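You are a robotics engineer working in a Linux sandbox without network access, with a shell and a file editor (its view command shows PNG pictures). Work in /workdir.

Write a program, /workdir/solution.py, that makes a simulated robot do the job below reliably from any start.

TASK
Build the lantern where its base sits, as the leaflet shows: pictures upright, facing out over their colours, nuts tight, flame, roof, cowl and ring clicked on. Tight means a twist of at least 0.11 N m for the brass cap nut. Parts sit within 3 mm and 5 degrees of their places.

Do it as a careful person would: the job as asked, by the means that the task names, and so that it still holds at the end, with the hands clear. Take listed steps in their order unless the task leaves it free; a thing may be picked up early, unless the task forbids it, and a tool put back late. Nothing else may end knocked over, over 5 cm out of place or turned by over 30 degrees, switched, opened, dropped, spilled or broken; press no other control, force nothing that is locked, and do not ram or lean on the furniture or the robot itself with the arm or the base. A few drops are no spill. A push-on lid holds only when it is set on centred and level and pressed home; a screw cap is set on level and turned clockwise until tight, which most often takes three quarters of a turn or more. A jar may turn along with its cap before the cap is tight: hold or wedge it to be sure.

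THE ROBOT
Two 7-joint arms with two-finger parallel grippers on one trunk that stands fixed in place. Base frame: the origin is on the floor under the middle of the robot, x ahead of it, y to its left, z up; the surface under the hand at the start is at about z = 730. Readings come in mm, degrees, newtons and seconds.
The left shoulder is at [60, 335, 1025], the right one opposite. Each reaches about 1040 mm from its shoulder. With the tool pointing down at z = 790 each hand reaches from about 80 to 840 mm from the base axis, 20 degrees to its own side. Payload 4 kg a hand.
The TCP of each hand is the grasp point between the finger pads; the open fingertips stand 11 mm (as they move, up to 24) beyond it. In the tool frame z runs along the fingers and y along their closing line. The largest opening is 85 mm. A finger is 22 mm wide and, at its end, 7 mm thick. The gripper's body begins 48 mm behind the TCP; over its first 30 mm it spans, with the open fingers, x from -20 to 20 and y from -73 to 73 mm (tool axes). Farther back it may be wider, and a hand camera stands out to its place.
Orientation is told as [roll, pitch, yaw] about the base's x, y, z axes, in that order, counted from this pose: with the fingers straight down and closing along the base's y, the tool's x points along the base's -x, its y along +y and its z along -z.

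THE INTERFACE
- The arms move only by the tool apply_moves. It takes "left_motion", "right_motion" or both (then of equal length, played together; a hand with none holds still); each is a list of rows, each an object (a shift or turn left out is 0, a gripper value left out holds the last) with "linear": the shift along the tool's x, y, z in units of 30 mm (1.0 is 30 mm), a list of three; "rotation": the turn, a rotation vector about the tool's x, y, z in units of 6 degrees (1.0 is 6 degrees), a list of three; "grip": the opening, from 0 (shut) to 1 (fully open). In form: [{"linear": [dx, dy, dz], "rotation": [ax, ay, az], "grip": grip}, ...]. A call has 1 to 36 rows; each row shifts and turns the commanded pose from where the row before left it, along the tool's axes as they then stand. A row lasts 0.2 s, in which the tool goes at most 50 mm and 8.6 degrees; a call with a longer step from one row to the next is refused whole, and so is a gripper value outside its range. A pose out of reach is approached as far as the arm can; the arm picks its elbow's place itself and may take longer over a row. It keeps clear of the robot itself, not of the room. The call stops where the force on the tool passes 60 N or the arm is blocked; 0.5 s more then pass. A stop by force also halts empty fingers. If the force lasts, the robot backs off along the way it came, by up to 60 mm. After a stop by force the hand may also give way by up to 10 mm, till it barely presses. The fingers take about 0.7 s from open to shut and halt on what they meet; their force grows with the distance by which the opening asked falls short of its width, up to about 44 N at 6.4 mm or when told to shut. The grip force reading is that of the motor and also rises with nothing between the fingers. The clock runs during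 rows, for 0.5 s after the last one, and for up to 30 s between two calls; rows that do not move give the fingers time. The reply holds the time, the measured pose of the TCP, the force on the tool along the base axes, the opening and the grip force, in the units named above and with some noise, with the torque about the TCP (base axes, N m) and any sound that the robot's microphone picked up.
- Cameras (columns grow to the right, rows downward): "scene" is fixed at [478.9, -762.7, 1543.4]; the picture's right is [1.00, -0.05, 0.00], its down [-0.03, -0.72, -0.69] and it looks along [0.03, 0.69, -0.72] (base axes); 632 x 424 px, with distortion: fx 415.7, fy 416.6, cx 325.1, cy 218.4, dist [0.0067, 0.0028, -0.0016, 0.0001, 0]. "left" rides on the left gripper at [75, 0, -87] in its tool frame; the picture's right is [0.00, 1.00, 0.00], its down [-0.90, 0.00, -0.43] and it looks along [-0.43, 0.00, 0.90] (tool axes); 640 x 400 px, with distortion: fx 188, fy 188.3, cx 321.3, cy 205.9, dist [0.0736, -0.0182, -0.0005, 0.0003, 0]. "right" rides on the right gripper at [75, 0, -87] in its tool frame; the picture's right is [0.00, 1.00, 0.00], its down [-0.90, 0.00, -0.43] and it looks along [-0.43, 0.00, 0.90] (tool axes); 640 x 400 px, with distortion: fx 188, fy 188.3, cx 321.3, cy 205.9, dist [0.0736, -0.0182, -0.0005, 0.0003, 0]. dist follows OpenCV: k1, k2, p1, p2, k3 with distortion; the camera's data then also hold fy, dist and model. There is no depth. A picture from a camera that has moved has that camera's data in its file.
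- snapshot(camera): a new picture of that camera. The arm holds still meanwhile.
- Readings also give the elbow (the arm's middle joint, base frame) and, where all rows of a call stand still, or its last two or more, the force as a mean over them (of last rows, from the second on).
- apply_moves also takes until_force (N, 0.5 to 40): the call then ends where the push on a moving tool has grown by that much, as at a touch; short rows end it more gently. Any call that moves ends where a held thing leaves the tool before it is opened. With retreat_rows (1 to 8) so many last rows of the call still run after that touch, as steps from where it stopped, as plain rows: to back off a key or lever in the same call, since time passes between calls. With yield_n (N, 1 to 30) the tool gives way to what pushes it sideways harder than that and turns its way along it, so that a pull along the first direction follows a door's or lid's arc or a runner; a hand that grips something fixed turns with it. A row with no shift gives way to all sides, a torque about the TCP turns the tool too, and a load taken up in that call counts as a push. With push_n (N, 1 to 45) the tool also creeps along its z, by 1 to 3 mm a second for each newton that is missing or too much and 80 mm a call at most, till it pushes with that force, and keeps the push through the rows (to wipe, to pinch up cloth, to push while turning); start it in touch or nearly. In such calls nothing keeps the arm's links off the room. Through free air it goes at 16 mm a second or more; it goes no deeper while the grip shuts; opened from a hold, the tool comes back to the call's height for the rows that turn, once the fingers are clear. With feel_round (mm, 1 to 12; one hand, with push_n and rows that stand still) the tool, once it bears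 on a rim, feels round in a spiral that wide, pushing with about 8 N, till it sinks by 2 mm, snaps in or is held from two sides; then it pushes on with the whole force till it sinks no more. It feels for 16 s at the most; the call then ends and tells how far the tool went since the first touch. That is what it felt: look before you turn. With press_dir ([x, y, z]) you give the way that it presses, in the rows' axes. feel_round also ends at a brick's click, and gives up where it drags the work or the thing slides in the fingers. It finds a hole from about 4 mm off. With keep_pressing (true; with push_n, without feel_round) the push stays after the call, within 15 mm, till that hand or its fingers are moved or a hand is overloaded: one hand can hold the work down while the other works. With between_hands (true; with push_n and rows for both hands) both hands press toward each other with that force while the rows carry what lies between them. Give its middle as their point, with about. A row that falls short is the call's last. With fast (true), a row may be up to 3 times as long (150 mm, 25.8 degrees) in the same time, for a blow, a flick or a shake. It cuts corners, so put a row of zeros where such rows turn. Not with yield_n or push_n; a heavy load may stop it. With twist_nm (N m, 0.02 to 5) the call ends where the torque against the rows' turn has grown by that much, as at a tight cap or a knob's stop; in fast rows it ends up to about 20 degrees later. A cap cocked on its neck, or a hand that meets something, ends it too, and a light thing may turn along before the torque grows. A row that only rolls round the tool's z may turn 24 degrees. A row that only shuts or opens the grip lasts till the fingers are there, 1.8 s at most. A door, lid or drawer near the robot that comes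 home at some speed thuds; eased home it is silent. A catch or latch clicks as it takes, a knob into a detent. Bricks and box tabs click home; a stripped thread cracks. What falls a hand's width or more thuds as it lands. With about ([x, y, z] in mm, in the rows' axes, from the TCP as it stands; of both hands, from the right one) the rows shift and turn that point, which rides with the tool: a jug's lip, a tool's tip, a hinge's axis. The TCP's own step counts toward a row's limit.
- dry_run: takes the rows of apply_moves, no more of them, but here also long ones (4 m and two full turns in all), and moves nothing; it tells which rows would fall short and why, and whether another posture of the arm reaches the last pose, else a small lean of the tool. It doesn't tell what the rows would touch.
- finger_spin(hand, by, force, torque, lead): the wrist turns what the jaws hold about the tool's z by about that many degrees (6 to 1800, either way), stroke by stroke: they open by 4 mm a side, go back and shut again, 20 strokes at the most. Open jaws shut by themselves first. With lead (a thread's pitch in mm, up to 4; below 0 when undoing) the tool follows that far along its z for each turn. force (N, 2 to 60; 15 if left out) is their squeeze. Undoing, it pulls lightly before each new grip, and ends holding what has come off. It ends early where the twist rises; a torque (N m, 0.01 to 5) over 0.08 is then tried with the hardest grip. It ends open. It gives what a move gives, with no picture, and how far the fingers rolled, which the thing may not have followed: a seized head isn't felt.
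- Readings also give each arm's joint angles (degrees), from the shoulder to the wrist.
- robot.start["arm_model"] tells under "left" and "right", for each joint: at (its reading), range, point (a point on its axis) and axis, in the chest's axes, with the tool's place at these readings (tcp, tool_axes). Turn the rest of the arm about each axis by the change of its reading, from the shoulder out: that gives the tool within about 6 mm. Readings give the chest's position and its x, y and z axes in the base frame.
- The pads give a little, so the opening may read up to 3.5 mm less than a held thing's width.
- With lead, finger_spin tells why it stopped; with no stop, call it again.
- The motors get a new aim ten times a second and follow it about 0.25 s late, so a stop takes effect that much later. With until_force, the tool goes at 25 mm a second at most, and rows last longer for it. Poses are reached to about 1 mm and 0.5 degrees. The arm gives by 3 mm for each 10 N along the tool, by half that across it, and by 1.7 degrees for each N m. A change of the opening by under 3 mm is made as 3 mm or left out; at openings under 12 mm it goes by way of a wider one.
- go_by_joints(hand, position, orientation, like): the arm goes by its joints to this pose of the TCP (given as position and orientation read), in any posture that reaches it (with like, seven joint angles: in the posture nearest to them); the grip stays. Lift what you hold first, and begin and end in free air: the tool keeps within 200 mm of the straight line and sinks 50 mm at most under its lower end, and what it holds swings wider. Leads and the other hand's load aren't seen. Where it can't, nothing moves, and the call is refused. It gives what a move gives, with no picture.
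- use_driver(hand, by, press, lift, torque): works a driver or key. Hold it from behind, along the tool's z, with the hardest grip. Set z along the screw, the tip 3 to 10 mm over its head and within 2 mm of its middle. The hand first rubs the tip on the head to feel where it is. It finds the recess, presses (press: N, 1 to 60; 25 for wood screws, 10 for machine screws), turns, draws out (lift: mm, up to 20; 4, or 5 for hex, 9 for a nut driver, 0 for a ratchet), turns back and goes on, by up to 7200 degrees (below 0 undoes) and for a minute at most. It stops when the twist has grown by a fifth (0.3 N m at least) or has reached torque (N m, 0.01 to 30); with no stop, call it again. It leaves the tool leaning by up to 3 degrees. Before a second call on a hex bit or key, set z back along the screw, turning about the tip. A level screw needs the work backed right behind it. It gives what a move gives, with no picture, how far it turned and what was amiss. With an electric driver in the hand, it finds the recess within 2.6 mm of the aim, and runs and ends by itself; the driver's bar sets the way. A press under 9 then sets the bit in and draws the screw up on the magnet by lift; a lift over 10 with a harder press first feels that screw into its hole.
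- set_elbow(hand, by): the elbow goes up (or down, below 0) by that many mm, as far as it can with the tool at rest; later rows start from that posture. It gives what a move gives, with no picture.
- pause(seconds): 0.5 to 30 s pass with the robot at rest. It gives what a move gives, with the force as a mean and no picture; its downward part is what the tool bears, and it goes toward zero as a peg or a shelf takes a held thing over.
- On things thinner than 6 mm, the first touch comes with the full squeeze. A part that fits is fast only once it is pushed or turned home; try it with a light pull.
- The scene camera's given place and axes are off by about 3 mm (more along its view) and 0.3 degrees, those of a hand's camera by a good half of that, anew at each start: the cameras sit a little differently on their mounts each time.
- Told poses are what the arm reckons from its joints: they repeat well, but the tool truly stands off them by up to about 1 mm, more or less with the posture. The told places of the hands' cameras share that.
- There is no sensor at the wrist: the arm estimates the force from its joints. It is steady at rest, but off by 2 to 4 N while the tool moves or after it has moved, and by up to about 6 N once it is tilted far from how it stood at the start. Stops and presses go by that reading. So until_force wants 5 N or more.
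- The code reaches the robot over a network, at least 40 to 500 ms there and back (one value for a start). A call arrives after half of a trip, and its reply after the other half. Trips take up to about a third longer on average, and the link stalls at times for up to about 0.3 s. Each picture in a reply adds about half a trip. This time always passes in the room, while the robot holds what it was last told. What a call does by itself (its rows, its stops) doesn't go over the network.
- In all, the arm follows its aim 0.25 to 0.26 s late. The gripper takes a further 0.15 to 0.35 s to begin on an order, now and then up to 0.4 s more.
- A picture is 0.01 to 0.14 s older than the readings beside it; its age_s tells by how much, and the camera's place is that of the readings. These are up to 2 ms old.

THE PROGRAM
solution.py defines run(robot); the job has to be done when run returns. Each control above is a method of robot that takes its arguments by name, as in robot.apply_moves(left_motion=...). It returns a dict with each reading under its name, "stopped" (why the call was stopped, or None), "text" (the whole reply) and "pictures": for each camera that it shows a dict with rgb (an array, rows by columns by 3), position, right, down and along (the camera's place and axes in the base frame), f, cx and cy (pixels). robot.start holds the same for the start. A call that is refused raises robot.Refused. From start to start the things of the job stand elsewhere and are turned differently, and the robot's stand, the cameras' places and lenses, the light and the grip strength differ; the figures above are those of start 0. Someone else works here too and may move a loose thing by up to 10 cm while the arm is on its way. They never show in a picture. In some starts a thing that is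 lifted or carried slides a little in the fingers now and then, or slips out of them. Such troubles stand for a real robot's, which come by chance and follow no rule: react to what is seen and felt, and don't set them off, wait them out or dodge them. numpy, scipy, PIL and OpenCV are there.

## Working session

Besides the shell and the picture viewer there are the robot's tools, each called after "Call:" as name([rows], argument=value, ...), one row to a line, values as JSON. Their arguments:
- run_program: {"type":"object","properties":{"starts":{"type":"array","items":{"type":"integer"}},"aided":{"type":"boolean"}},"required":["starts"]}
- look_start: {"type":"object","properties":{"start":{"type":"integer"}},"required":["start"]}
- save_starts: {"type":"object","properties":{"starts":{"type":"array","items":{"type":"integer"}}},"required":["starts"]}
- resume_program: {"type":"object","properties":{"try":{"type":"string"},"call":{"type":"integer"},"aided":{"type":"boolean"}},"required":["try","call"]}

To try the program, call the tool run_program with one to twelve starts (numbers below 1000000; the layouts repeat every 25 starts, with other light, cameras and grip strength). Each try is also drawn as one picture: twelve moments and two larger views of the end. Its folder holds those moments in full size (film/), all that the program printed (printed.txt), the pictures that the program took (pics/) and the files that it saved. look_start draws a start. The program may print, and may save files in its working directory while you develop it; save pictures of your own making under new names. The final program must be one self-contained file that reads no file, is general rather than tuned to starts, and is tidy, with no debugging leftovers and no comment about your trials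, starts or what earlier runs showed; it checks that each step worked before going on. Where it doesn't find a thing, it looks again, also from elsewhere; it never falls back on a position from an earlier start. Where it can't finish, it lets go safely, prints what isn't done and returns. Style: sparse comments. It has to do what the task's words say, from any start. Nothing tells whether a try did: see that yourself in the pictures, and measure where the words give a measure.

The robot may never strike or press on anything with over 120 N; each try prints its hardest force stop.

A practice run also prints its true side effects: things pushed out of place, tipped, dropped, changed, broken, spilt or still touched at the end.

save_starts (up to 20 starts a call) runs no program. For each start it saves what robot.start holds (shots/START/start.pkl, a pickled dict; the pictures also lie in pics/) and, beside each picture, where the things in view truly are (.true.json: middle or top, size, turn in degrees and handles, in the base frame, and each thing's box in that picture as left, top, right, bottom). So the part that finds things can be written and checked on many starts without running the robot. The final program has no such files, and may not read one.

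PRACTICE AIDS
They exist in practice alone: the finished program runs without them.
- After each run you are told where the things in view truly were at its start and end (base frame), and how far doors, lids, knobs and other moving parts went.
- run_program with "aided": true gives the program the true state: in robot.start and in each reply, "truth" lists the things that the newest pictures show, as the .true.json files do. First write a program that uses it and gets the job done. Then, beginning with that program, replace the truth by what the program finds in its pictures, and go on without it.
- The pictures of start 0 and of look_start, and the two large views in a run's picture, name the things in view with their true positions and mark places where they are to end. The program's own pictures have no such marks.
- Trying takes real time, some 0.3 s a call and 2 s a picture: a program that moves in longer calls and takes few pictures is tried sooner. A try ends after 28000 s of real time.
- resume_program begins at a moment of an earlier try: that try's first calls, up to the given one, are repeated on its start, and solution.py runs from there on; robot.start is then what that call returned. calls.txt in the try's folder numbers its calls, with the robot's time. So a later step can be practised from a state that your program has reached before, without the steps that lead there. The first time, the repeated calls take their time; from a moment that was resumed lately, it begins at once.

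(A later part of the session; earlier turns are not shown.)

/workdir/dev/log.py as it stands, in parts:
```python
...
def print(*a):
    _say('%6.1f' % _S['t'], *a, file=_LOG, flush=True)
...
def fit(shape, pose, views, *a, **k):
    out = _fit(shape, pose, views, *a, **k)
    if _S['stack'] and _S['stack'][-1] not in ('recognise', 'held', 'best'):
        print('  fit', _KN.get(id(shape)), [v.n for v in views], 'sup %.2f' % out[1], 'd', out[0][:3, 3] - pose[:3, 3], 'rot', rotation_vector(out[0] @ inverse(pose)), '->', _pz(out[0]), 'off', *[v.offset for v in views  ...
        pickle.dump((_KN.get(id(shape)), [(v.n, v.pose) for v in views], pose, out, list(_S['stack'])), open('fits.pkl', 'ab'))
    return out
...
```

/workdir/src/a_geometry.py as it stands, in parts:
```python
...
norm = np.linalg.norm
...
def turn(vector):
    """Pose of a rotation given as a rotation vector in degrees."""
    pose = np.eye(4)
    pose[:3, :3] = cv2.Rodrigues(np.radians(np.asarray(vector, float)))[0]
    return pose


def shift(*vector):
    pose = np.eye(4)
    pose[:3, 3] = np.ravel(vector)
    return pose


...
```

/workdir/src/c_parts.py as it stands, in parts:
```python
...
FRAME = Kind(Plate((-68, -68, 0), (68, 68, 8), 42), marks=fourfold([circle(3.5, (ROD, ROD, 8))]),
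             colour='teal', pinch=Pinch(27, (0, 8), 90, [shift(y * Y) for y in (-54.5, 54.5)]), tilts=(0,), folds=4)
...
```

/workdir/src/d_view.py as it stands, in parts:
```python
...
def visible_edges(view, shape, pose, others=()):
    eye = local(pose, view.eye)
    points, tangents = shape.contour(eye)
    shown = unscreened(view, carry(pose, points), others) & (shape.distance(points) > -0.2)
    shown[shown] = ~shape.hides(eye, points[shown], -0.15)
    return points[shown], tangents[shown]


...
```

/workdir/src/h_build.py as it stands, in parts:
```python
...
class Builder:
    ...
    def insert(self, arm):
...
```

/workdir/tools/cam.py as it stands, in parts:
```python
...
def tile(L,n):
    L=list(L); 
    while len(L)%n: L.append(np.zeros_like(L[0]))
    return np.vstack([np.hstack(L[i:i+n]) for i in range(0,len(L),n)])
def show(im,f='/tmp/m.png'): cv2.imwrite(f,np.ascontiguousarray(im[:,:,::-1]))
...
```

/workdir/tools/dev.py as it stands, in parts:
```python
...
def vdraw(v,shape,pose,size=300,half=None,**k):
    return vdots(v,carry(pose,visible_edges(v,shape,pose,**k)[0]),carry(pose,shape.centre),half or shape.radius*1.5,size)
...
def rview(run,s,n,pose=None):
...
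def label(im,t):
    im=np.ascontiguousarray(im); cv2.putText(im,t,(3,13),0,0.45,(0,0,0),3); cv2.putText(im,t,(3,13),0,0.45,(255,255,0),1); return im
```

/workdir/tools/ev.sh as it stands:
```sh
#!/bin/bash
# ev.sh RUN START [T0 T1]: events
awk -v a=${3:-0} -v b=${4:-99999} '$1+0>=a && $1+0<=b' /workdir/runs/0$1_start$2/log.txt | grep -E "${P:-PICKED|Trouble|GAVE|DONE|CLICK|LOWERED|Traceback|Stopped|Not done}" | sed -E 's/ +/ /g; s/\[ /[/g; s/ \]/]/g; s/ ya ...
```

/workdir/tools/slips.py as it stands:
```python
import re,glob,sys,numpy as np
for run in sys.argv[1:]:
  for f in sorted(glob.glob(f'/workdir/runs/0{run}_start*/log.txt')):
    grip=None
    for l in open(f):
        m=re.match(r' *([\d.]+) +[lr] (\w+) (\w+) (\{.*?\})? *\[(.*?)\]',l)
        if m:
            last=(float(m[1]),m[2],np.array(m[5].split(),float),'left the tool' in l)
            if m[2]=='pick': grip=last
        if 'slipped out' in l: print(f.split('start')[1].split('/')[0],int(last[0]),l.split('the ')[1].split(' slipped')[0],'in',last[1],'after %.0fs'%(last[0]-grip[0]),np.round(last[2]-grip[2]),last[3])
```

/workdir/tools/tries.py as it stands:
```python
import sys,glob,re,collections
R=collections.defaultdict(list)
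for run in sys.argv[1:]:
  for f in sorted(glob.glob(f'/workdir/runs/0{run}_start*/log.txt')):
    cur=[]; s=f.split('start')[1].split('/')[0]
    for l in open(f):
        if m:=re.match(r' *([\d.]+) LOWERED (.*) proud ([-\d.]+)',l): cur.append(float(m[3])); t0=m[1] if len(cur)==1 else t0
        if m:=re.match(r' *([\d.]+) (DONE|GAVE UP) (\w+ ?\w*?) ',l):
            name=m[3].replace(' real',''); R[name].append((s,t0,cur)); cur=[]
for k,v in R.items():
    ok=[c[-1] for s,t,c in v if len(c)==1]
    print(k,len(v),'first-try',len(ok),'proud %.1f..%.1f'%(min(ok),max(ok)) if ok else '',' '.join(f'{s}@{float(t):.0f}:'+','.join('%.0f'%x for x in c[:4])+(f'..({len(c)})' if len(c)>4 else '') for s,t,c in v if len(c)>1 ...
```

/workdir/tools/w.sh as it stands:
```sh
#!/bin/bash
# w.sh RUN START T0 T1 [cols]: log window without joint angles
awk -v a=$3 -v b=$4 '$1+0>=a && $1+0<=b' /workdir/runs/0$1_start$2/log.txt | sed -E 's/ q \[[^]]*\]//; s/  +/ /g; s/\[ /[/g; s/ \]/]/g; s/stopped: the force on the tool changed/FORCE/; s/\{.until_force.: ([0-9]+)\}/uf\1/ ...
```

Call:
run_program(starts=[400,402,403,404,405,406,409,412,416,419,422,423])

```text
start 400: the program ran to its end; ended at 2391 s after 1106 calls; force stops 0; side effects: none; picture: runs/021_start400/film.png
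truly, at the start (base frame, mm): candle cup middle [473.0, -390.0, 750.0], turned 27.0 degrees; candle body middle [605.0, -315.0, 759.0], turned 180.0 degrees; battery middle [612.0, -425.0, 743.0], turned 1.0 degrees; grooved post middle [760.0, 310.0, 802.0], turned -90.0 degrees; grooved post middle [760.0, 250.0, 802.0], turned -90.0 degrees; grooved post middle [760.0, 190.0, 802.0], turned -90.0 degrees; grooved post middle [760.0, 130.0, 802.0], turned -90.0 degrees; leaf panel middle [665.0, 280.0, 797.0], turned -90.0 degrees; sun panel middle [560.0, 165.0, 797.0], turned -90.0 degrees; wave panel middle [560.0, 280.0, 797.0], turned -90.0 degrees; flower panel middle [665.0, 165.0, 797.0], turned -90.0 degrees; top frame middle [715.0, -310.0, 755.0], turned -90.0 degrees; flame top middle [500.0, -310.0, 758.0], turned 18.0 degrees; brass cap nut middle [821.0, 60.0, 740.0], turned -74.0 degrees; brass cap nut middle [515.0, 256.0, 749.0], turned -169.0 degrees; brass cap nut middle [473.0, 157.0, 749.0], turned 22.0 degrees
truly, at the end (base frame, mm): grooved post middle [606.0, 31.0, 814.0], turned -90.0 degrees; grooved post middle [606.0, -80.0, 814.0], turned 180.0 degrees; grooved post middle [716.0, 30.0, 814.0], turned -90.0 degrees; sun panel middle [661.0, -80.0, 817.0], turned 0.0 degrees; flower panel middle [661.0, 30.0, 817.0], turned 180.0 degrees; top frame middle [661.0, -24.0, 881.0], turned -90.0 degrees; brass cap nut middle [822.0, 58.0, 740.0], turned -69.0 degrees; brass cap nut middle [716.0, 31.0, 895.0], turned -2.0 degrees; brass cap nut middle [716.0, -79.0, 895.0], turned 77.0 degrees; brass cap nut middle [606.0, 31.0, 895.0], turned 84.0 degrees; lantern roof middle [661.0, -24.0, 913.0], turned -168.0 degrees; chimney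 cowl middle [661.0, -24.0, 953.0], turned -152.0 degrees; carrying ring middle [661.0, -24.0, 986.0], turned 90.0 degrees; box of coloured card middle [495.0, -830.0, 769.0], turned 180.0 degrees; stapler arm middle [248.0, -850.0, 798.0], turned to -0.0 degrees (shut 0.0, open 9.0)
truly, parts that move: stapler arm turns from 0 (shut) to 9 (open) degrees: -0 at the start, -0 to -0 on the way, -0 at the end
GAVE UP cap nut

start 402: the program ran to its end; ended at 2512 s after 969 calls; force stops 0; side effects: none; picture: runs/021_start402/film.png
truly, at the start (base frame, mm): candle cup middle [454.0, -247.0, 749.0], turned 164.0 degrees; candle body middle [518.0, -341.0, 759.0], turned 114.0 degrees; battery middle [739.0, -405.0, 755.0], turned -80.0 degrees; grooved post middle [760.0, 360.0, 802.0], turned -90.0 degrees; grooved post middle [760.0, 300.0, 802.0], turned -90.0 degrees; grooved post middle [760.0, 240.0, 802.0], turned -90.0 degrees; grooved post middle [760.0, 180.0, 802.0], turned -90.0 degrees; leaf panel middle [665.0, 330.0, 797.0], turned -90.0 degrees; sun panel middle [560.0, 215.0, 797.0], turned -90.0 degrees; wave panel middle [560.0, 330.0, 797.0], turned -90.0 degrees; flower panel middle [665.0, 215.0, 797.0], turned -90.0 degrees; top frame middle [715.0, -260.0, 755.0], turned -90.0 degrees; flame top middle [526.0, -205.0, 758.0], turned 55.0 degrees; brass cap nut middle [486.0, -2.0, 749.0], turned 40.0 degrees; brass cap nut middle [474.0, 55.0, 749.0], turned 44.0 degrees; brass cap nut middle [523.0, 232.0, 749.0], turned -148.0 degrees
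truly, at the end (base frame, mm): grooved post middle [605.0, -29.0, 814.0], turned -180.0 degrees; top frame middle [660.0, 26.0, 881.0], turned -90.0 degrees; brass cap nut middle [716.0, 79.0, 895.0], turned 130.0 degrees; brass cap nut middle [605.0, -30.0, 895.0], turned 134.0 degrees; brass cap nut middle [606.0, 80.0, 895.0], turned -73.0 degrees; brass cap nut middle [715.0, -31.0, 895.0], turned -124.0 degrees; lantern roof middle [660.0, 26.0, 913.0], turned -171.0 degrees; chimney cowl middle [660.0, 26.0, 953.0], turned -27.0 degrees; carrying ring middle [660.0, 26.0, 986.0], turned 90.0 degrees; box of coloured card middle [495.0, -780.0, 769.0], turned 180.0 degrees; stapler arm middle [248.0, -800.0, 798.0], turned to -0.0 degrees (shut 0.0, open 9.0); stapler middle [250.0, -800.0, 773.0], turned -172.0 degrees
truly, parts that move: stapler arm turns from 0 (shut) to 9 (open) degrees: -0 at the start, -0 to -0 on the way, -0 at the end

start 403: the program ran to its end; ended at 3191 s after 1228 calls; force stops 0; side effects: none; picture: runs/021_start403/film.png
truly, at the start (base frame, mm): candle cup middle [605.0, -240.0, 750.0], turned 180.0 degrees; candle body middle [503.0, -466.0, 750.0], turned 126.0 degrees; battery middle [543.0, -430.0, 743.0], turned 180.0 degrees; grooved post middle [760.0, 310.0, 802.0], turned -90.0 degrees; grooved post middle [760.0, 250.0, 802.0], turned -90.0 degrees; grooved post middle [760.0, 190.0, 802.0], turned -90.0 degrees; grooved post middle [760.0, 130.0, 802.0], turned -90.0 degrees; leaf panel middle [665.0, 280.0, 797.0], turned -90.0 degrees; sun panel middle [560.0, 165.0, 797.0], turned -90.0 degrees; wave panel middle [560.0, 280.0, 797.0], turned -90.0 degrees; flower panel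 middle [665.0, 165.0, 797.0], turned -90.0 degrees; top frame middle [715.0, -310.0, 755.0], turned -90.0 degrees; flame top middle [516.0, -285.0, 758.0], turned -21.0 degrees; brass cap nut middle [473.0, -14.0, 749.0], turned 143.0 degrees; brass cap nut middle [554.0, -214.0, 749.0], turned -138.0 degrees; brass cap nut middle [772.0, -61.0, 749.0], turned -12.0 degrees
truly, at the end (base frame, mm): grooved post middle [605.0, 31.0, 814.0], turned -90.0 degrees; grooved post middle [605.0, -79.0, 814.0], turned 179.0 degrees; grooved post middle [715.0, 30.0, 814.0], turned 0.0 degrees; sun panel middle [659.0, -79.0, 817.0], turned 0.0 degrees; flower panel middle [660.0, 30.0, 817.0], turned 180.0 degrees; top frame middle [659.0, -24.0, 881.0], turned -90.0 degrees; brass cap nut middle [715.0, 31.0, 895.0], turned -72.0 degrees; brass cap nut middle [605.0, 31.0, 895.0], turned -19.0 degrees; brass cap nut middle [715.0, -79.0, 895.0], turned 98.0 degrees; brass cap nut middle [605.0, -79.0, 895.0], turned -145.0 degrees; lantern roof middle [659.0, -24.0, 913.0], turned -170.0 degrees; chimney cowl middle [659.0, -24.0, 953.0], turned -92.0 degrees; carrying ring middle [659.0, -24.0, 986.0], turned 90.0 degrees; box of coloured card middle [495.0, -830.0, 769.0], turned 180.0 degrees; stapler arm middle [248.0, -850.0, 798.0], turned to -0.0 degrees (shut 0.0, open 9.0)
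truly, parts that move: stapler arm turns from 0 (shut) to 9 (open) degrees: -0 at the start, -0 to -0 on the way, -0 at the end

start 404: the program ran to its end; ended at 2810 s after 1225 calls; force stops 0; side effects: none; picture: runs/021_start404/film.png
truly, at the start (base frame, mm): candle cup middle [473.0, -157.0, 750.0], turned -41.0 degrees; candle body middle [605.0, -295.0, 759.0], turned 150.0 degrees; battery middle [532.0, -384.0, 743.0], turned 1.0 degrees; grooved post middle [760.0, 360.0, 802.0], turned -90.0 degrees; grooved post middle [760.0, 300.0, 802.0], turned -90.0 degrees; grooved post middle [760.0, 240.0, 802.0], turned -90.0 degrees; grooved post middle [760.0, 180.0, 802.0], turned -90.0 degrees; leaf panel middle [665.0, 330.0, 797.0], turned -90.0 degrees; sun panel middle [560.0, 215.0, 797.0], turned -90.0 degrees; wave panel middle [560.0, 330.0, 797.0], turned -90.0 degrees; flower panel middle [665.0, 215.0, 797.0], turned -90.0 degrees; top frame middle [715.0, -260.0, 755.0], turned -90.0 degrees; flame top middle [459.0, 50.0, 758.0], turned -117.0 degrees; brass cap nut middle [439.0, 250.0, 740.0], turned 82.0 degrees; brass cap nut middle [695.0, 150.0, 749.0], turned -33.0 degrees; brass cap nut middle [448.0, -7.0, 740.0], turned -151.0 degrees
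truly, at the end (base frame, mm): grooved post middle [604.0, 80.0, 814.0], turned -90.0 degrees; grooved post middle [605.0, -30.0, 814.0], turned 180.0 degrees; grooved post middle [714.0, 80.0, 814.0], turned -90.0 degrees; leaf panel middle [604.0, 26.0, 817.0], turned -89.0 degrees; flower panel middle [659.0, 80.0, 817.0], turned -180.0 degrees; top frame middle [661.0, 26.0, 881.0], turned -90.0 degrees; brass cap nut middle [605.0, 80.0, 895.0], turned -6.0 degrees; brass cap nut middle [715.0, 80.0, 895.0], turned 85.0 degrees; brass cap nut middle [605.0, -30.0, 895.0], turned -71.0 degrees; brass cap nut middle [715.0, -30.0, 895.0], turned 121.0 degrees; lantern roof middle [661.0, 26.0, 913.0], turned -170.0 degrees; chimney cowl middle [661.0, 26.0, 953.0], turned 176.0 degrees; carrying ring middle [661.0, 26.0, 986.0], turned -90.0 degrees; box of coloured card middle [495.0, -780.0, 769.0], turned 180.0 degrees; stapler arm middle [248.0, -800.0, 798.0], turned to -0.0 degrees (shut 0.0, open 9.0); stapler middle [250.0, -800.0, 773.0], turned -172.0 degrees
truly, parts that move: stapler arm turns from 0 (shut) to 9 (open) degrees: -0 at the start, -0 to -0 on the way, -0 at the end

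start 405: the program ran to its end; ended at 2499 s after 1035 calls; force stops 0; side effects: none; picture: runs/021_start405/film.png
truly, at the start (base frame, mm): candle cup middle [627.0, -89.0, 750.0], turned -179.0 degrees; candle body middle [606.0, -411.0, 750.0], turned -41.0 degrees; battery middle [583.0, -332.0, 764.0], turned 110.0 degrees; grooved post middle [760.0, 360.0, 802.0], turned -90.0 degrees; grooved post middle [760.0, 300.0, 802.0], turned -90.0 degrees; grooved post middle [760.0, 240.0, 802.0], turned -90.0 degrees; grooved post middle [760.0, 180.0, 802.0], turned -90.0 degrees; leaf panel middle [665.0, 330.0, 797.0], turned -90.0 degrees; sun panel middle [560.0, 215.0, 797.0], turned -90.0 degrees; wave panel middle [560.0, 330.0, 797.0], turned -90.0 degrees; flower panel middle [665.0, 215.0, 797.0], turned -90.0 degrees; top frame middle [715.0, -260.0, 755.0], turned -90.0 degrees; flame top middle [475.0, -324.0, 758.0], turned -50.0 degrees; brass cap nut middle [468.0, 180.0, 749.0], turned -35.0 degrees; brass cap nut middle [516.0, 149.0, 749.0], turned 77.0 degrees; brass cap nut middle [483.0, 330.0, 749.0], turned 25.0 degrees
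truly, at the end (base frame, mm): grooved post middle [605.0, 80.0, 814.0], turned -90.0 degrees; grooved post middle [604.0, -31.0, 814.0], turned 180.0 degrees; grooved post middle [715.0, 79.0, 814.0], turned -90.0 degrees; leaf panel middle [604.0, 26.0, 817.0], turned -90.0 degrees; flower panel middle [660.0, 80.0, 817.0], turned 179.0 degrees; top frame middle [661.0, 24.0, 881.0], turned -90.0 degrees; brass cap nut middle [715.0, -31.0, 895.0], turned 122.0 degrees; brass cap nut middle [715.0, 79.0, 895.0], turned -127.0 degrees; brass cap nut middle [605.0, -31.0, 895.0], turned 158.0 degrees; brass cap nut middle [605.0, 79.0, 895.0], turned 78.0 degrees; lantern roof middle [661.0, 24.0, 913.0], turned -168.0 degrees; chimney cowl middle [661.0, 24.0, 953.0], turned 32.0 degrees; carrying ring middle [661.0, 24.0, 986.0], turned -90.0 degrees; box of coloured card middle [495.0, -780.0, 769.0], turned 180.0 degrees; stapler arm middle [248.0, -800.0, 798.0], turned to -0.0 degrees (shut 0.0, open 9.0); stapler middle [250.0, -800.0, 773.0], turned -172.0 degrees
truly, parts that move: stapler arm turns from 0 (shut) to 9 (open) degrees: -0 at the start, -0 to -0 on the way, -0 at the end

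start 406: the program ran to its end; ended at 2687 s after 1039 calls; force stops 0; side effects: none; picture: runs/021_start406/film.png
truly, at the start (base frame, mm): candle cup middle [536.0, -287.0, 750.0], turned -10.0 degrees; candle body middle [641.0, -451.0, 750.0], turned -42.0 degrees; battery middle [516.0, -373.0, 764.0], turned 42.0 degrees; grooved post middle [760.0, 310.0, 802.0], turned -90.0 degrees; grooved post middle [760.0, 250.0, 802.0], turned -90.0 degrees; grooved post middle [760.0, 190.0, 802.0], turned -90.0 degrees; grooved post middle [760.0, 130.0, 802.0], turned -90.0 degrees; leaf panel middle [665.0, 280.0, 797.0], turned -90.0 degrees; sun panel middle [560.0, 165.0, 797.0], turned -90.0 degrees; wave panel middle [560.0, 280.0, 797.0], turned -90.0 degrees; flower panel middle [665.0, 165.0, 797.0], turned -90.0 degrees; top frame middle [715.0, -310.0, 755.0], turned -90.0 degrees; flame top middle [451.0, -247.0, 749.0], turned -3.0 degrees; brass cap nut middle [517.0, 359.0, 740.0], turned -114.0 degrees; brass cap nut middle [651.0, 78.0, 749.0], turned -166.0 degrees; brass cap nut middle [486.0, 210.0, 749.0], turned -82.0 degrees
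truly, at the end (base frame, mm): grooved post middle [605.0, 30.0, 814.0], turned -88.0 degrees; grooved post middle [605.0, -80.0, 814.0], turned -179.0 degrees; grooved post middle [715.0, 30.0, 814.0], turned -90.0 degrees; leaf panel middle [606.0, -25.0, 817.0], turned -90.0 degrees; sun panel middle [660.0, -79.0, 817.0], turned 0.0 degrees; flower panel middle [661.0, 30.0, 817.0], turned 180.0 degrees; top frame middle [660.0, -24.0, 881.0], turned -90.0 degrees; brass cap nut middle [605.0, 30.0, 895.0], turned -92.0 degrees; brass cap nut middle [605.0, -80.0, 895.0], turned -72.0 degrees; brass cap nut middle [715.0, 30.0, 895.0], turned 77.0 degrees; brass cap nut middle [715.0, -80.0, 895.0], turned 107.0 degrees; lantern roof middle [660.0, -24.0, 913.0], turned -170.0 degrees; chimney cowl middle [660.0, -24.0, 953.0], turned -96.0 degrees; carrying ring middle [660.0, -24.0, 986.0], turned 90.0 degrees; box of coloured card middle [495.0, -830.0, 769.0], turned -180.0 degrees; stapler arm middle [249.0, -850.0, 798.0], turned to -0.0 degrees (shut 0.0, open 9.0)
truly, parts that move: stapler arm turns from 0 (shut) to 9 (open) degrees: -0 at the start, -0 to -0 on the way, -0 at the end

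start 409: the program ran to its end; ended at 3926 s after 1609 calls; force stops 0; side effects: none; picture: runs/021_start409/film.png
truly, at the start (base frame, mm): candle cup middle [786.0, 44.0, 750.0], turned 140.0 degrees; candle body middle [599.0, -407.0, 750.0], turned -49.0 degrees; battery middle [663.0, -386.0, 755.0], turned 168.0 degrees; grooved post middle [760.0, 360.0, 802.0], turned -90.0 degrees; grooved post middle [760.0, 300.0, 802.0], turned -90.0 degrees; grooved post middle [760.0, 240.0, 802.0], turned -90.0 degrees; grooved post middle [760.0, 180.0, 802.0], turned -90.0 degrees; leaf panel middle [665.0, 330.0, 797.0], turned -90.0 degrees; sun panel middle [560.0, 215.0, 797.0], turned -90.0 degrees; wave panel middle [560.0, 330.0, 797.0], turned -90.0 degrees; flower panel middle [665.0, 215.0, 797.0], turned -90.0 degrees; top frame middle [715.0, -260.0, 755.0], turned -90.0 degrees; flame top middle [471.0, 28.0, 758.0], turned 61.0 degrees; brass cap nut middle [518.0, 377.0, 749.0], turned 91.0 degrees; brass cap nut middle [439.0, 231.0, 740.0], turned -72.0 degrees; brass cap nut middle [660.0, -75.0, 749.0], turned 99.0 degrees
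truly, at the end (base frame, mm): candle cup middle [661.0, 24.0, 762.0], turned 132.0 degrees; grooved post middle [605.0, 80.0, 814.0], turned -90.0 degrees; grooved post middle [606.0, -31.0, 814.0], turned 180.0 degrees; grooved post middle [715.0, 80.0, 814.0], turned -90.0 degrees; grooved post middle [715.0, -30.0, 814.0], turned -90.0 degrees; leaf panel middle [605.0, 25.0, 817.0], turned -89.0 degrees; sun panel middle [661.0, -31.0, 817.0], turned 0.0 degrees; wave panel middle [715.0, 25.0, 817.0], turned 91.0 degrees; flower panel middle [659.0, 80.0, 817.0], turned 180.0 degrees; top frame middle [715.0, -256.0, 755.0], turned -93.0 degrees; flame top middle [661.0, 24.0, 819.0], turned -118.0 degrees; brass cap nut middle [715.0, 80.0, 895.0], turned 6.0 degrees; brass cap nut middle [605.0, 80.0, 895.0], turned -116.0 degrees; brass cap nut middle [715.0, -30.0, 895.0], turned 156.0 degrees; brass cap nut middle [605.0, -30.0, 895.0], turned 157.0 degrees; lantern roof middle [740.0, -125.0, 773.0], turned 180.0 degrees
GAVE UP top frame
GUARD

start 412: the program ran to its end; ended at 2818 s after 1158 calls; force stops 0; side effects: none; picture: runs/021_start412/film.png
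truly, at the start (base frame, mm): candle cup middle [465.0, -190.0, 750.0], turned -55.0 degrees; candle body middle [596.0, -464.0, 750.0], turned -152.0 degrees; battery middle [562.0, -431.0, 743.0], turned -1.0 degrees; grooved post middle [760.0, 310.0, 802.0], turned -90.0 degrees; grooved post middle [760.0, 250.0, 802.0], turned -90.0 degrees; grooved post middle [760.0, 190.0, 802.0], turned -90.0 degrees; grooved post middle [760.0, 130.0, 802.0], turned -90.0 degrees; leaf panel middle [665.0, 280.0, 797.0], turned -90.0 degrees; sun panel middle [560.0, 165.0, 797.0], turned -90.0 degrees; wave panel middle [560.0, 280.0, 797.0], turned -90.0 degrees; flower panel middle [665.0, 165.0, 797.0], turned -90.0 degrees; top frame middle [715.0, -310.0, 755.0], turned -90.0 degrees; flame top middle [535.0, -254.0, 758.0], turned 94.0 degrees; brass cap nut middle [756.0, 75.0, 749.0], turned 176.0 degrees; brass cap nut middle [444.0, -314.0, 740.0], turned -58.0 degrees; brass cap nut middle [520.0, -115.0, 749.0], turned -28.0 degrees
truly, at the end (base frame, mm): grooved post middle [605.0, 30.0, 814.0], turned -90.0 degrees; grooved post middle [605.0, -80.0, 814.0], turned 178.0 degrees; grooved post middle [715.0, 30.0, 814.0], turned -91.0 degrees; leaf panel middle [606.0, -25.0, 817.0], turned -90.0 degrees; sun panel middle [660.0, -81.0, 817.0], turned 0.0 degrees; flower panel middle [661.0, 29.0, 817.0], turned -180.0 degrees; top frame middle [659.0, -25.0, 881.0], turned -91.0 degrees; brass cap nut middle [605.0, -80.0, 895.0], turned -92.0 degrees; brass cap nut middle [605.0, 30.0, 895.0], turned 146.0 degrees; brass cap nut middle [715.0, -80.0, 895.0], turned 119.0 degrees; brass cap nut middle [715.0, 30.0, 895.0], turned -38.0 degrees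; lantern roof middle [659.0, -25.0, 913.0], turned -170.0 degrees; chimney cowl middle [659.0, -25.0, 953.0], turned -28.0 degrees; carrying ring middle [659.0, -25.0, 986.0], turned 90.0 degrees; box of coloured card middle [495.0, -830.0, 769.0], turned 180.0 degrees; stapler arm middle [248.0, -850.0, 798.0], turned to -0.0 degrees (shut 0.0, open 9.0)
truly, parts that move: stapler arm turns from 0 (shut) to 9 (open) degrees: -0 at the start, -0 to -0 on the way, -0 at the end

start 416: the program ran to its end; ended at 2487 s after 1006 calls; force stops 0; side effects: none; picture: runs/021_start416/film.png
truly, at the start (base frame, mm): candle cup middle [507.0, -85.0, 750.0], turned 61.0 degrees; candle body middle [571.0, -319.0, 759.0], turned 5.0 degrees; battery middle [507.0, -371.0, 764.0], turned 17.0 degrees; grooved post middle [760.0, 310.0, 802.0], turned -90.0 degrees; grooved post middle [760.0, 250.0, 802.0], turned -90.0 degrees; grooved post middle [760.0, 190.0, 802.0], turned -90.0 degrees; grooved post middle [760.0, 130.0, 802.0], turned -90.0 degrees; leaf panel middle [665.0, 280.0, 797.0], turned -90.0 degrees; sun panel middle [560.0, 165.0, 797.0], turned -90.0 degrees; wave panel middle [560.0, 280.0, 797.0], turned -90.0 degrees; flower panel middle [665.0, 165.0, 797.0], turned -90.0 degrees; top frame middle [715.0, -310.0, 755.0], turned -90.0 degrees; flame top middle [460.0, -272.0, 758.0], turned 149.0 degrees; brass cap nut middle [538.0, -243.0, 749.0], turned 144.0 degrees; brass cap nut middle [605.0, 107.0, 749.0], turned 118.0 degrees; brass cap nut middle [472.0, 4.0, 749.0], turned 148.0 degrees
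truly, at the end (base frame, mm): grooved post middle [605.0, 31.0, 814.0], turned -90.0 degrees; grooved post middle [606.0, -80.0, 814.0], turned -180.0 degrees; grooved post middle [715.0, 30.0, 814.0], turned -90.0 degrees; sun panel middle [662.0, -80.0, 817.0], turned 1.0 degrees; flower panel middle [660.0, 31.0, 817.0], turned 180.0 degrees; top frame middle [661.0, -24.0, 881.0], turned -90.0 degrees; brass cap nut middle [716.0, -79.0, 895.0], turned -55.0 degrees; brass cap nut middle [715.0, 31.0, 895.0], turned -135.0 degrees; brass cap nut middle [606.0, -80.0, 895.0], turned -122.0 degrees; brass cap nut middle [605.0, 30.0, 895.0], turned 30.0 degrees; lantern roof middle [661.0, -24.0, 913.0], turned -168.0 degrees; chimney cowl middle [661.0, -24.0, 953.0], turned -36.0 degrees; carrying ring middle [661.0, -24.0, 986.0], turned 90.0 degrees; box of coloured card middle [495.0, -830.0, 769.0], turned 180.0 degrees; stapler arm middle [248.0, -850.0, 798.0], turned to -0.0 degrees (shut 0.0, open 9.0)
truly, parts that move: stapler arm turns from 0 (shut) to 9 (open) degrees: -0 at the start, -0 to -0 on the way, -0 at the end

start 419: the program ran to its end; ended at 2753 s after 1009 calls; force stops 0; side effects: none; picture: runs/021_start419/film.png
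truly, at the start (base frame, mm): candle cup middle [574.0, -55.0, 750.0], turned -135.0 degrees; candle body middle [604.0, -268.0, 759.0], turned 93.0 degrees; battery middle [650.0, -403.0, 755.0], turned 146.0 degrees; grooved post middle [760.0, 410.0, 802.0], turned -90.0 degrees; grooved post middle [760.0, 350.0, 802.0], turned -90.0 degrees; grooved post middle [760.0, 290.0, 802.0], turned -90.0 degrees; grooved post middle [760.0, 230.0, 802.0], turned -90.0 degrees; leaf panel middle [665.0, 380.0, 797.0], turned -90.0 degrees; sun panel middle [560.0, 265.0, 797.0], turned -90.0 degrees; wave panel middle [560.0, 380.0, 797.0], turned -90.0 degrees; flower panel middle [665.0, 265.0, 797.0], turned -90.0 degrees; top frame middle [715.0, -210.0, 755.0], turned -90.0 degrees; flame top middle [480.0, -264.0, 758.0], turned -6.0 degrees; brass cap nut middle [504.0, 363.0, 749.0], turned 54.0 degrees; brass cap nut middle [610.0, 193.0, 749.0], turned -143.0 degrees; brass cap nut middle [485.0, -102.0, 749.0], turned -32.0 degrees
truly, at the end (base frame, mm): grooved post middle [606.0, 130.0, 814.0], turned -89.0 degrees; grooved post middle [605.0, 20.0, 814.0], turned -90.0 degrees; grooved post middle [715.0, 129.0, 814.0], turned -91.0 degrees; grooved post middle [715.0, 19.0, 814.0], turned -90.0 degrees; sun panel middle [660.0, 18.0, 817.0], turned -1.0 degrees; flower panel middle [661.0, 130.0, 817.0], turned 180.0 degrees; top frame middle [660.0, 75.0, 881.0], turned -91.0 degrees; brass cap nut middle [606.0, 130.0, 895.0], turned 121.0 degrees; brass cap nut middle [716.0, 129.0, 895.0], turned -40.0 degrees; brass cap nut middle [715.0, 19.0, 895.0], turned 135.0 degrees; brass cap nut middle [605.0, 20.0, 895.0], turned -76.0 degrees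; lantern roof middle [660.0, 75.0, 913.0], turned -159.0 degrees; chimney cowl middle [660.0, 75.0, 953.0], turned 124.0 degrees; carrying ring middle [660.0, 75.0, 986.0], turned 90.0 degrees; box of coloured card middle [495.0, -730.0, 769.0], turned 180.0 degrees; stapler arm middle [248.0, -750.0, 798.0], turned to -0.0 degrees (shut 0.0, open 9.0)
truly, parts that move: stapler arm turns from 0 (shut) to 9 (open) degrees: -0 at the start, -0 to -0 on the way, -0 at the end

start 422: the program ran to its end; ended at 2402 s after 1001 calls; force stops 0; side effects: none; picture: runs/021_start422/film.png
truly, at the start (base frame, mm): candle cup middle [604.0, -104.0, 750.0], turned 75.0 degrees; candle body middle [582.0, -235.0, 759.0], turned 164.0 degrees; battery middle [565.0, -339.0, 755.0], turned 89.0 degrees; grooved post middle [760.0, 410.0, 802.0], turned -90.0 degrees; grooved post middle [760.0, 350.0, 802.0], turned -90.0 degrees; grooved post middle [760.0, 290.0, 802.0], turned -90.0 degrees; grooved post middle [760.0, 230.0, 802.0], turned -90.0 degrees; leaf panel middle [665.0, 380.0, 797.0], turned -90.0 degrees; sun panel middle [560.0, 265.0, 797.0], turned -90.0 degrees; wave panel middle [560.0, 380.0, 797.0], turned -90.0 degrees; flower panel middle [665.0, 265.0, 797.0], turned -90.0 degrees; top frame middle [715.0, -210.0, 755.0], turned -90.0 degrees; flame top middle [510.0, -143.0, 758.0], turned -71.0 degrees; brass cap nut middle [503.0, -28.0, 749.0], turned 27.0 degrees; brass cap nut middle [447.0, -61.0, 743.0], turned 39.0 degrees; brass cap nut middle [780.0, 66.0, 749.0], turned -110.0 degrees
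truly, at the end (base frame, mm): grooved post middle [606.0, 129.0, 814.0], turned -90.0 degrees; grooved post middle [605.0, 19.0, 814.0], turned -90.0 degrees; grooved post middle [715.0, 129.0, 814.0], turned -90.0 degrees; leaf panel middle [606.0, 74.0, 817.0], turned -91.0 degrees; flower panel middle [661.0, 129.0, 817.0], turned -180.0 degrees; top frame middle [661.0, 75.0, 881.0], turned -90.0 degrees; brass cap nut middle [715.0, 129.0, 895.0], turned 140.0 degrees; brass cap nut middle [605.0, 129.0, 895.0], turned 40.0 degrees; brass cap nut middle [715.0, 19.0, 895.0], turned -12.0 degrees; brass cap nut middle [605.0, 19.0, 895.0], turned -142.0 degrees; lantern roof middle [661.0, 75.0, 913.0], turned -160.0 degrees; chimney cowl middle [661.0, 75.0, 953.0], turned -174.0 degrees; carrying ring middle [661.0, 75.0, 986.0], turned 90.0 degrees; box of coloured card middle [495.0, -730.0, 769.0], turned 180.0 degrees; stapler arm middle [248.0, -750.0, 798.0], turned to -0.0 degrees (shut 0.0, open 9.0); stapler middle [250.0, -750.0, 773.0], turned -172.0 degrees
truly, parts that move: stapler arm turns from 0 (shut) to 9 (open) degrees: -0 at the start, -0 to -0 on the way, -0 at the end

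start 423: the program ran to its end; ended at 2501 s after 990 calls; force stops 0; side effects: none; picture: runs/021_start423/film.png
truly, at the start (base frame, mm): candle cup middle [469.0, -405.0, 750.0], turned 75.0 degrees; candle body middle [684.0, -551.0, 750.0], turned 70.0 degrees; battery middle [592.0, -462.0, 764.0], turned -20.0 degrees; grooved post middle [760.0, 210.0, 802.0], turned -90.0 degrees; grooved post middle [760.0, 150.0, 802.0], turned -90.0 degrees; grooved post middle [760.0, 90.0, 802.0], turned -90.0 degrees; grooved post middle [760.0, 30.0, 802.0], turned -90.0 degrees; leaf panel middle [665.0, 180.0, 797.0], turned -90.0 degrees; sun panel middle [560.0, 65.0, 797.0], turned -90.0 degrees; wave panel middle [560.0, 180.0, 797.0], turned -90.0 degrees; flower panel middle [665.0, 65.0, 797.0], turned -90.0 degrees; top frame middle [715.0, -410.0, 755.0], turned -90.0 degrees; flame top middle [643.0, -244.0, 758.0], turned -101.0 degrees; brass cap nut middle [555.0, -239.0, 749.0], turned 167.0 degrees; brass cap nut middle [483.0, -307.0, 749.0], turned 86.0 degrees; brass cap nut middle [488.0, -14.0, 749.0], turned -35.0 degrees
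truly, at the end (base frame, mm): grooved post middle [604.0, -71.0, 814.0], turned -179.0 degrees; grooved post middle [605.0, -181.0, 814.0], turned -91.0 degrees; grooved post middle [715.0, -70.0, 814.0], turned -89.0 degrees; grooved post middle [715.0, -180.0, 814.0], turned -90.0 degrees; leaf panel middle [605.0, -127.0, 817.0], turned -89.0 degrees; sun panel middle [660.0, -181.0, 817.0], turned 0.0 degrees; flower panel middle [659.0, -71.0, 817.0], turned -180.0 degrees; top frame middle [659.0, -125.0, 881.0], turned -90.0 degrees; brass cap nut middle [604.0, -71.0, 895.0], turned -85.0 degrees; brass cap nut middle [714.0, -70.0, 895.0], turned 99.0 degrees; brass cap nut middle [605.0, -181.0, 895.0], turned 42.0 degrees; brass cap nut middle [715.0, -180.0, 895.0], turned -66.0 degrees; lantern roof middle [659.0, -125.0, 913.0], turned -169.0 degrees; chimney cowl middle [659.0, -125.0, 953.0], turned 153.0 degrees; carrying ring middle [659.0, -125.0, 986.0], turned 90.0 degrees
```

```bash
cd /workdir; cp -r src old/src_021; python tools/tries.py 21 | cut -c1-250; python tools/slips.py 21; grep Trouble runs/021_start*/log.txt | sed -E 's/runs.021_start//; s/.log.txt: *[0-9.]+ Trouble//' | uniq -c
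```

```text
candle cup 12 first-try 12 proud 0.2..1.3 
candle body 12 first-try 11 proud 0.0..0.8 406@356:15,0
battery 12 first-try 12 proud -1.0..-0.1 
flame top 12 first-try 12 proud 1.4..2.0 
post 48 first-try 44 proud -0.2..1.3 402@738:133,0 403@948:133,1 403@1290:133,1 423@697:133,0
flower panel 12 first-try 8 proud 0.4..1.0 400@796:118,0 403@1368:4,4 405@779:118,118,1 416@780:118,0
wave panel 12 first-try 10 proud 0.2..1.0 403@1452:119,1 416@852:119,1
sun panel 12 first-try 10 proud -0.0..0.8 404@1064:118,119,0 409@1081:118,118,1
leaf panel 12 first-try 11 proud -0.1..0.9 404@1138:118,-0
top frame 12 first-try 11 proud -0.1..0.7 
cap nut 47 first-try 43 proud -0.9..1.2 403@2584:5,-1 409@3138:6,1 423@1958:4,-0
roof 11 first-try 11 proud 1.4..2.2 
cowl 11 first-try 11 proud 0.2..2.4 
ring 11 first-try 11 proud 0.7..2.0 
403 227 cap nut in lift after 2s [-0.  1. 45.] True
403 994 post in move after 5s [ -41. -144.  186.] True
404 2120 cap nut in lift after 1s [ 1. -0. 44.] True
404 2164 cap nut in lift after 2s [-0.  0. 45.] True
406 2560 ring in lift after 2s [-0.  0. 45.] True
409 381 battery in lift after 2s [ 0.  0. 42.] True
412 2018 cap nut in move after 7s [48. -6. 45.] True
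412 2111 cap nut in move after 4s [  2.  10. 185.] True
      5 400: the fingers missed the cap nut.
      1 400: the cap nut cannot be reached.
      1 403: the cap nut slipped out.
      1 403: the candle cup has moved.
      1 403: the post slipped out.
      1 404: the robot refused a move: it found no way there; nothing moved.
      2 404: the cap nut slipped out.
      1 406: the ring slipped out.
      1 409: the battery slipped out.
      1 409: the top frame has moved.
      5 409: the top frame cannot be made out.
      2 412: the cap nut slipped out.
```

```bash
cd /workdir && P="Trouble|frame|FRAME" C=130 tools/ev.sh 21 409 1100 1500 | head -12;  T=$(grep "Trouble" runs/021_start400/log.txt | head -1 | awk '{print $1}'); P="Trouble|LOCATED cap|pick .* uf|pick .*until" C=150 tools/ev.sh 21 400 $(python -c "print($T-40,$T+300)"); tools/w.sh 21 400 $(python -c "print($T-14,$T)") 150
```

```text
1196.9 fit FRAME [119] sup 0.17 d [-0.5 0.5 -0.] rot [-0. -0. 0.3] -> [714.8 -259.1 750.8] t0.0@166 off
1196.9 Trouble: the top frame has moved.
1220.7 recognise top frame [120, 121, 122] [715.4 -259.6 754.8] score 0.32 [719.7 -250.5 743.7] tilt 3 cpu 2
1245.0 recognise top frame [123, 124, 125] [715.4 -259.6 754.8] score 0.54 [716.2 -257.9 749.4] tilt 3 cpu 2
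1245.0 recognise top frame [123, 124, 125] [765.9 -297.7 741.8] score 0.18 [748.8 -269.9 742.9] tilt 0 cpu 3
1245.0 recognise top frame [123, 125, 124] [765.9 -270.7 750.8] score 0.29 [756.1 -257.5 754.9] tilt 0 cpu 3
1245.0 recognise top frame [123, 125, 124] [768.9 -222.7 741.8] score 0.17 [743.4 -239.1 754.8] tilt 0 cpu 3
1245.0 recognise top frame [124, 125, 123] [666.9 -294.7 741.8] score 0.18 [688.3 -271.5 742.9] tilt 0 cpu 3
1245.0 recognise top frame [123, 125, 124] [765.9 -249.7 741.8] score 0.29 [756. -257.5 754.9] tilt 0 cpu 3
1245.0 recognise top frame [123, 124, 125] [666.9 -246.7 750.8] score 0.31 [693.8 -254.1 755.] tilt 0 cpu 3
1245.0 recognise top frame [123, 124, 125] [666.9 -267.7 750.8] score 0.31 [693.2 -254.1 755.1] tilt 0 cpu 3
1245.0 recognise top frame [123, 125, 124] [792.9 -261.7 741.8] score 0.27 [764.2 -257.9 754.9] tilt 0 cpu 3
1588.9 LOCATED cap nut [820.7 60. 740.] cpu 1 
1605.7 r pick 5 {'until_force': 7} [819.4 51.8 763.9] [-13.6 37.1 -134.6] F [-0.1 -0.5 0.5] M [0.3, 0.0, 0.11] g 40.4 0.1 q [12 81 -22 28 -14 49 46]
1612.1 Trouble: the fingers missed the cap nut.
1627.8 LOCATED cap nut [820.3 59. 740.4] cpu 6 
1649.0 r pick 5 {'until_force': 7} [821.4 53.2 766.1] [-13.1 34. -132.8] F [-0.8 0.1 0.6] M [0.08, -0.17, 0.32] g 40.4 0.1 q [15 86 -20 14 -12 61 42]
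1655.6 Trouble: the fingers missed the cap nut.
1671.3 LOCATED cap nut [820.5 58.5 739.9] cpu 1 
1688.1 r pick 5 {'until_force': 7} [820.5 51.2 765.2] [-13. 33.7 -133.1] F [-0.6 -0.2 1.5] M [0.15, 0.11, 0.13] g 40.0 0.0 q [15 85 -20 16 -11 59 42]
1694.9 Trouble: the fingers missed the cap nut.
1710.6 LOCATED cap nut [820.8 58.4 739.9] cpu 5 
1731.4 r pick 5 {'until_force': 7} [819.9 49.5 765.1] [-13.4 37.2 -135.] F [-0.8 -0.4 1.2] M [0.07, -0.09, 0.12] g 40.0 0.1 q [12 80 -22 29 -13 48 46]
1737.8 Trouble: the fingers missed the cap nut.
1753.5 LOCATED cap nut [820.8 58.3 740.] cpu 1 
1770.4 r pick 5 {'until_force': 7} [820.8 51.2 765.3] [-13.6 36.4 -134.] F [-0.4 0.2 0.6] M [0.05, -0.1, 0.24] g 40.0 0.1 q [12 82 -22 24 -13 52 45]
1777.2 Trouble: the fingers missed the cap nut.
1793.0 LOCATED cap nut [821.1 58.4 740.4] cpu 5 
1793.0 Trouble: the cap nut cannot be reached.
1818.1 LOCATED cap nut [647.8 -159.7 749.5] cpu 1 
1825.7 r pick 5 {'until_force': 7} [646.7 -160.6 770.3] [-0.2 9.1 -150.4] F [0.1 -1. 1.] M [0.25, -0.06, 0.2] g 38.8 0.0 q [9 52 -10 80 8 40 9]
1603.0 r move 29 [825. 48. 804.7] [-13. 37. -133.7] F [-0.8 -0.5 0.5] g 40.4 0.1
1603.0 fit NUT [135] sup 0.52 d [-0.1 -0.4 -0.] rot [0. -0. -0.5] -> [810.9 57.4 739.8] t88.7@12 off
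1604.1 r pick 2 [822.5 48.7 788.8] [-12.9 37.1 -134.3] F [-0.3 -0.4 0.1] g 40.4 0.1
1605.7 r pick 5 uf7 [819.4 51.8 763.9] [-13.6 37.1 -134.6] F [-0.1 -0.5 0.5] g 40.4 0.1
1606.7 r pick 2 [818.6 51.1 764.2] [-13.5 37.2 -134.5] F [0.1 -0.4 0.4] g 40.4 0.0
1607.6 r pick 2 [818.1 52.3 763.] [-13.5 37.1 -134.5] F [-0.1 -0.3 0.7] g 40.4 0.2
1608.6 r pick 2 [818.3 52.2 760.7] [-13.5 37.1 -134.5] F [-0.4 0. 0.9] g 40.4 0.0
1609.8 r pick 1 [818.4 52.1 760.9] [-13.5 37.1 -134.6] F [-0.2 0.1 1.3] g 25.6 41.4
1611.0 r pick 1 [818.4 52.1 760.8] [-13.6 37.1 -134.6] F [-0.3 0. 0.9] g 40.4 0.2
1612.1 r pick 3 [825.7 46.7 805.5] [-13.6 37. -134.1] F [-0.7 -0.6 -0.7] g 40.4 0.1
1612.1 Trouble: the fingers missed the cap nut.
```

```bash
cd /workdir && grep -E " pick 1 " runs/021_start400/log.txt | awk '$1>1600 && $1<1800' | sed -E 's/.* g ([0-9.]+) ([0-9.]+).*/\1/' | tr '\n' ' '; cat > /tmp/t.py <<'E'
import sys; sys.path.insert(0,'/workdir/tools')
from dev import *
L=[]
for n in 119,120,121,122,123,124:
    v=rview(21,409,n); L.append(label(vdraw(v,FRAME,v.d['site']@shift(55,-285,-8),400,half=120),str(n)))
show(tile(L,3))
E
python /tmp/t.py
```

```text
25.6 40.4 25.6 40.0 25.6 40.0 25.6 40.0 25.6 40.0 
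```

View /tmp/m.png

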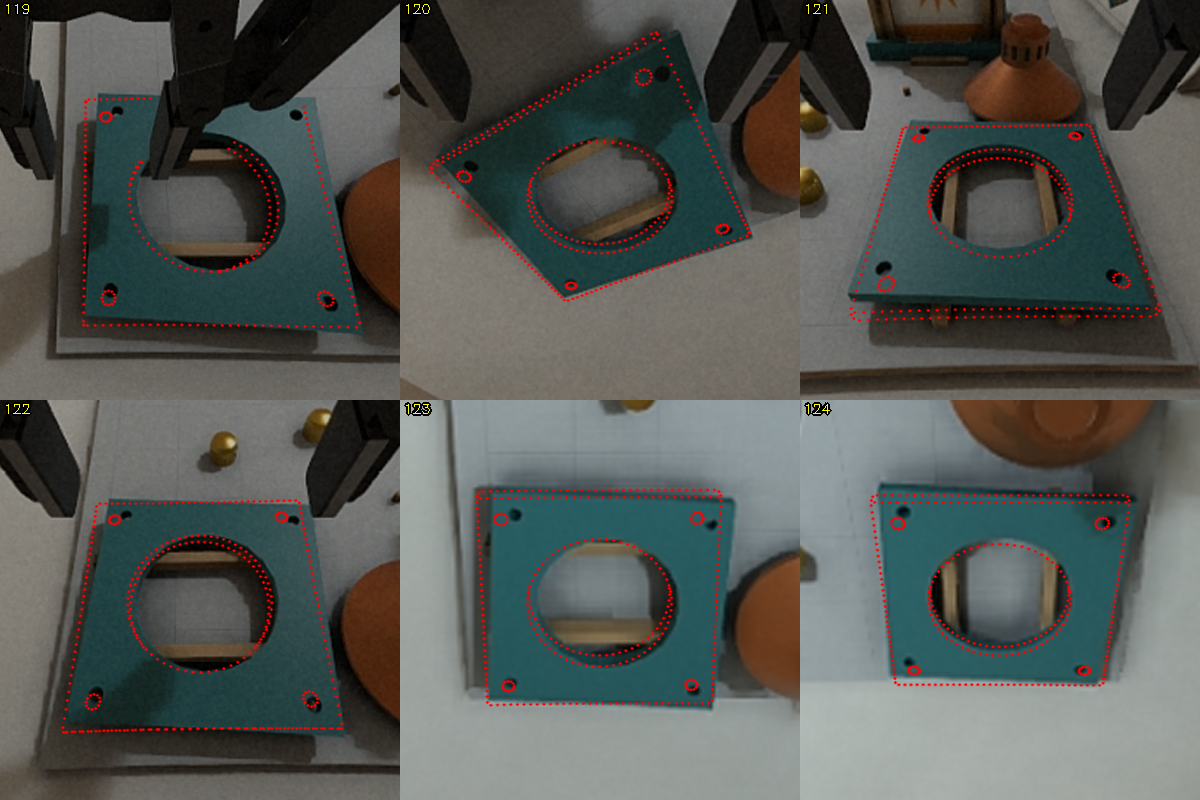

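```bash
cd /workdir && cat > /tmp/t.py <<'E'
import sys; sys.path.insert(0,'/workdir/tools')
from dev import *
for n in range(12,119):
    v=rview(21,409,n); p=v.d['site']@shift(55,-285,-8)
    if len(visible_edges(v,FRAME,p)[0])<150 or norm(v.eye-p[:3,3])>350: continue
    a,b=(fit(FRAME,q,[v],(1,1,.5,.3,.3,.5),2)[1] for q in (p,p@shift(0,4,0)@turn(-3*Z)))
    print(n,int(v.d['time']),'%.1f/%.1f'%(a,b),end=' | ')
E
python /tmp/t.py; echo; tools/ev.sh 21 409 0 600
```

```text
16 91 0.7/0.2 | 17 95 0.6/0.2 | 18 98 0.6/0.2 | 21 140 0.7/0.3 | 25 168 0.7/0.3 | 26 172 0.6/0.1 | 34 257 0.6/0.1 | 38 278 0.7/0.4 | 45 352 0.6/0.3 | 46 357 0.7/0.2 | 47 371 0.7/0.2 | 48 389 0.1/0.6 | 49 396 0.2/0.7 | 50 399 0.2/0.7 | 51 404 0.3/0.7 | 61 543 0.2/0.6 | 88 854 0.2/0.6 | 112 1124 0.2/0.7 | 
 187.0 PICKED cap nut right cost 2.0 open 38.8 lean 0->0 
 232.1 PICKED candle cup left cost 2.2 open 66 lean 18->18 
 254.8 LOWERED candle cup proud 0.2 
 257.9 DONE candle cup  
 298.4 PICKED candle body right cost 1.1 open 56 lean 9->9 
 326.8 LOWERED candle body proud 0.5 
 330.0 DONE candle body  
 381.4 Trouble: the battery slipped out.
 435.2 PICKED battery right cost 2.0 open 44 lean 35->54 
 509.6 PICKED battery left cost 2.2 open 44 lean 0->0 
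 539.8 LOWERED battery proud -0.3 
 543.0 DONE battery  
 584.3 PICKED flame top left cost 2.8 open 56 lean 35->54 
```

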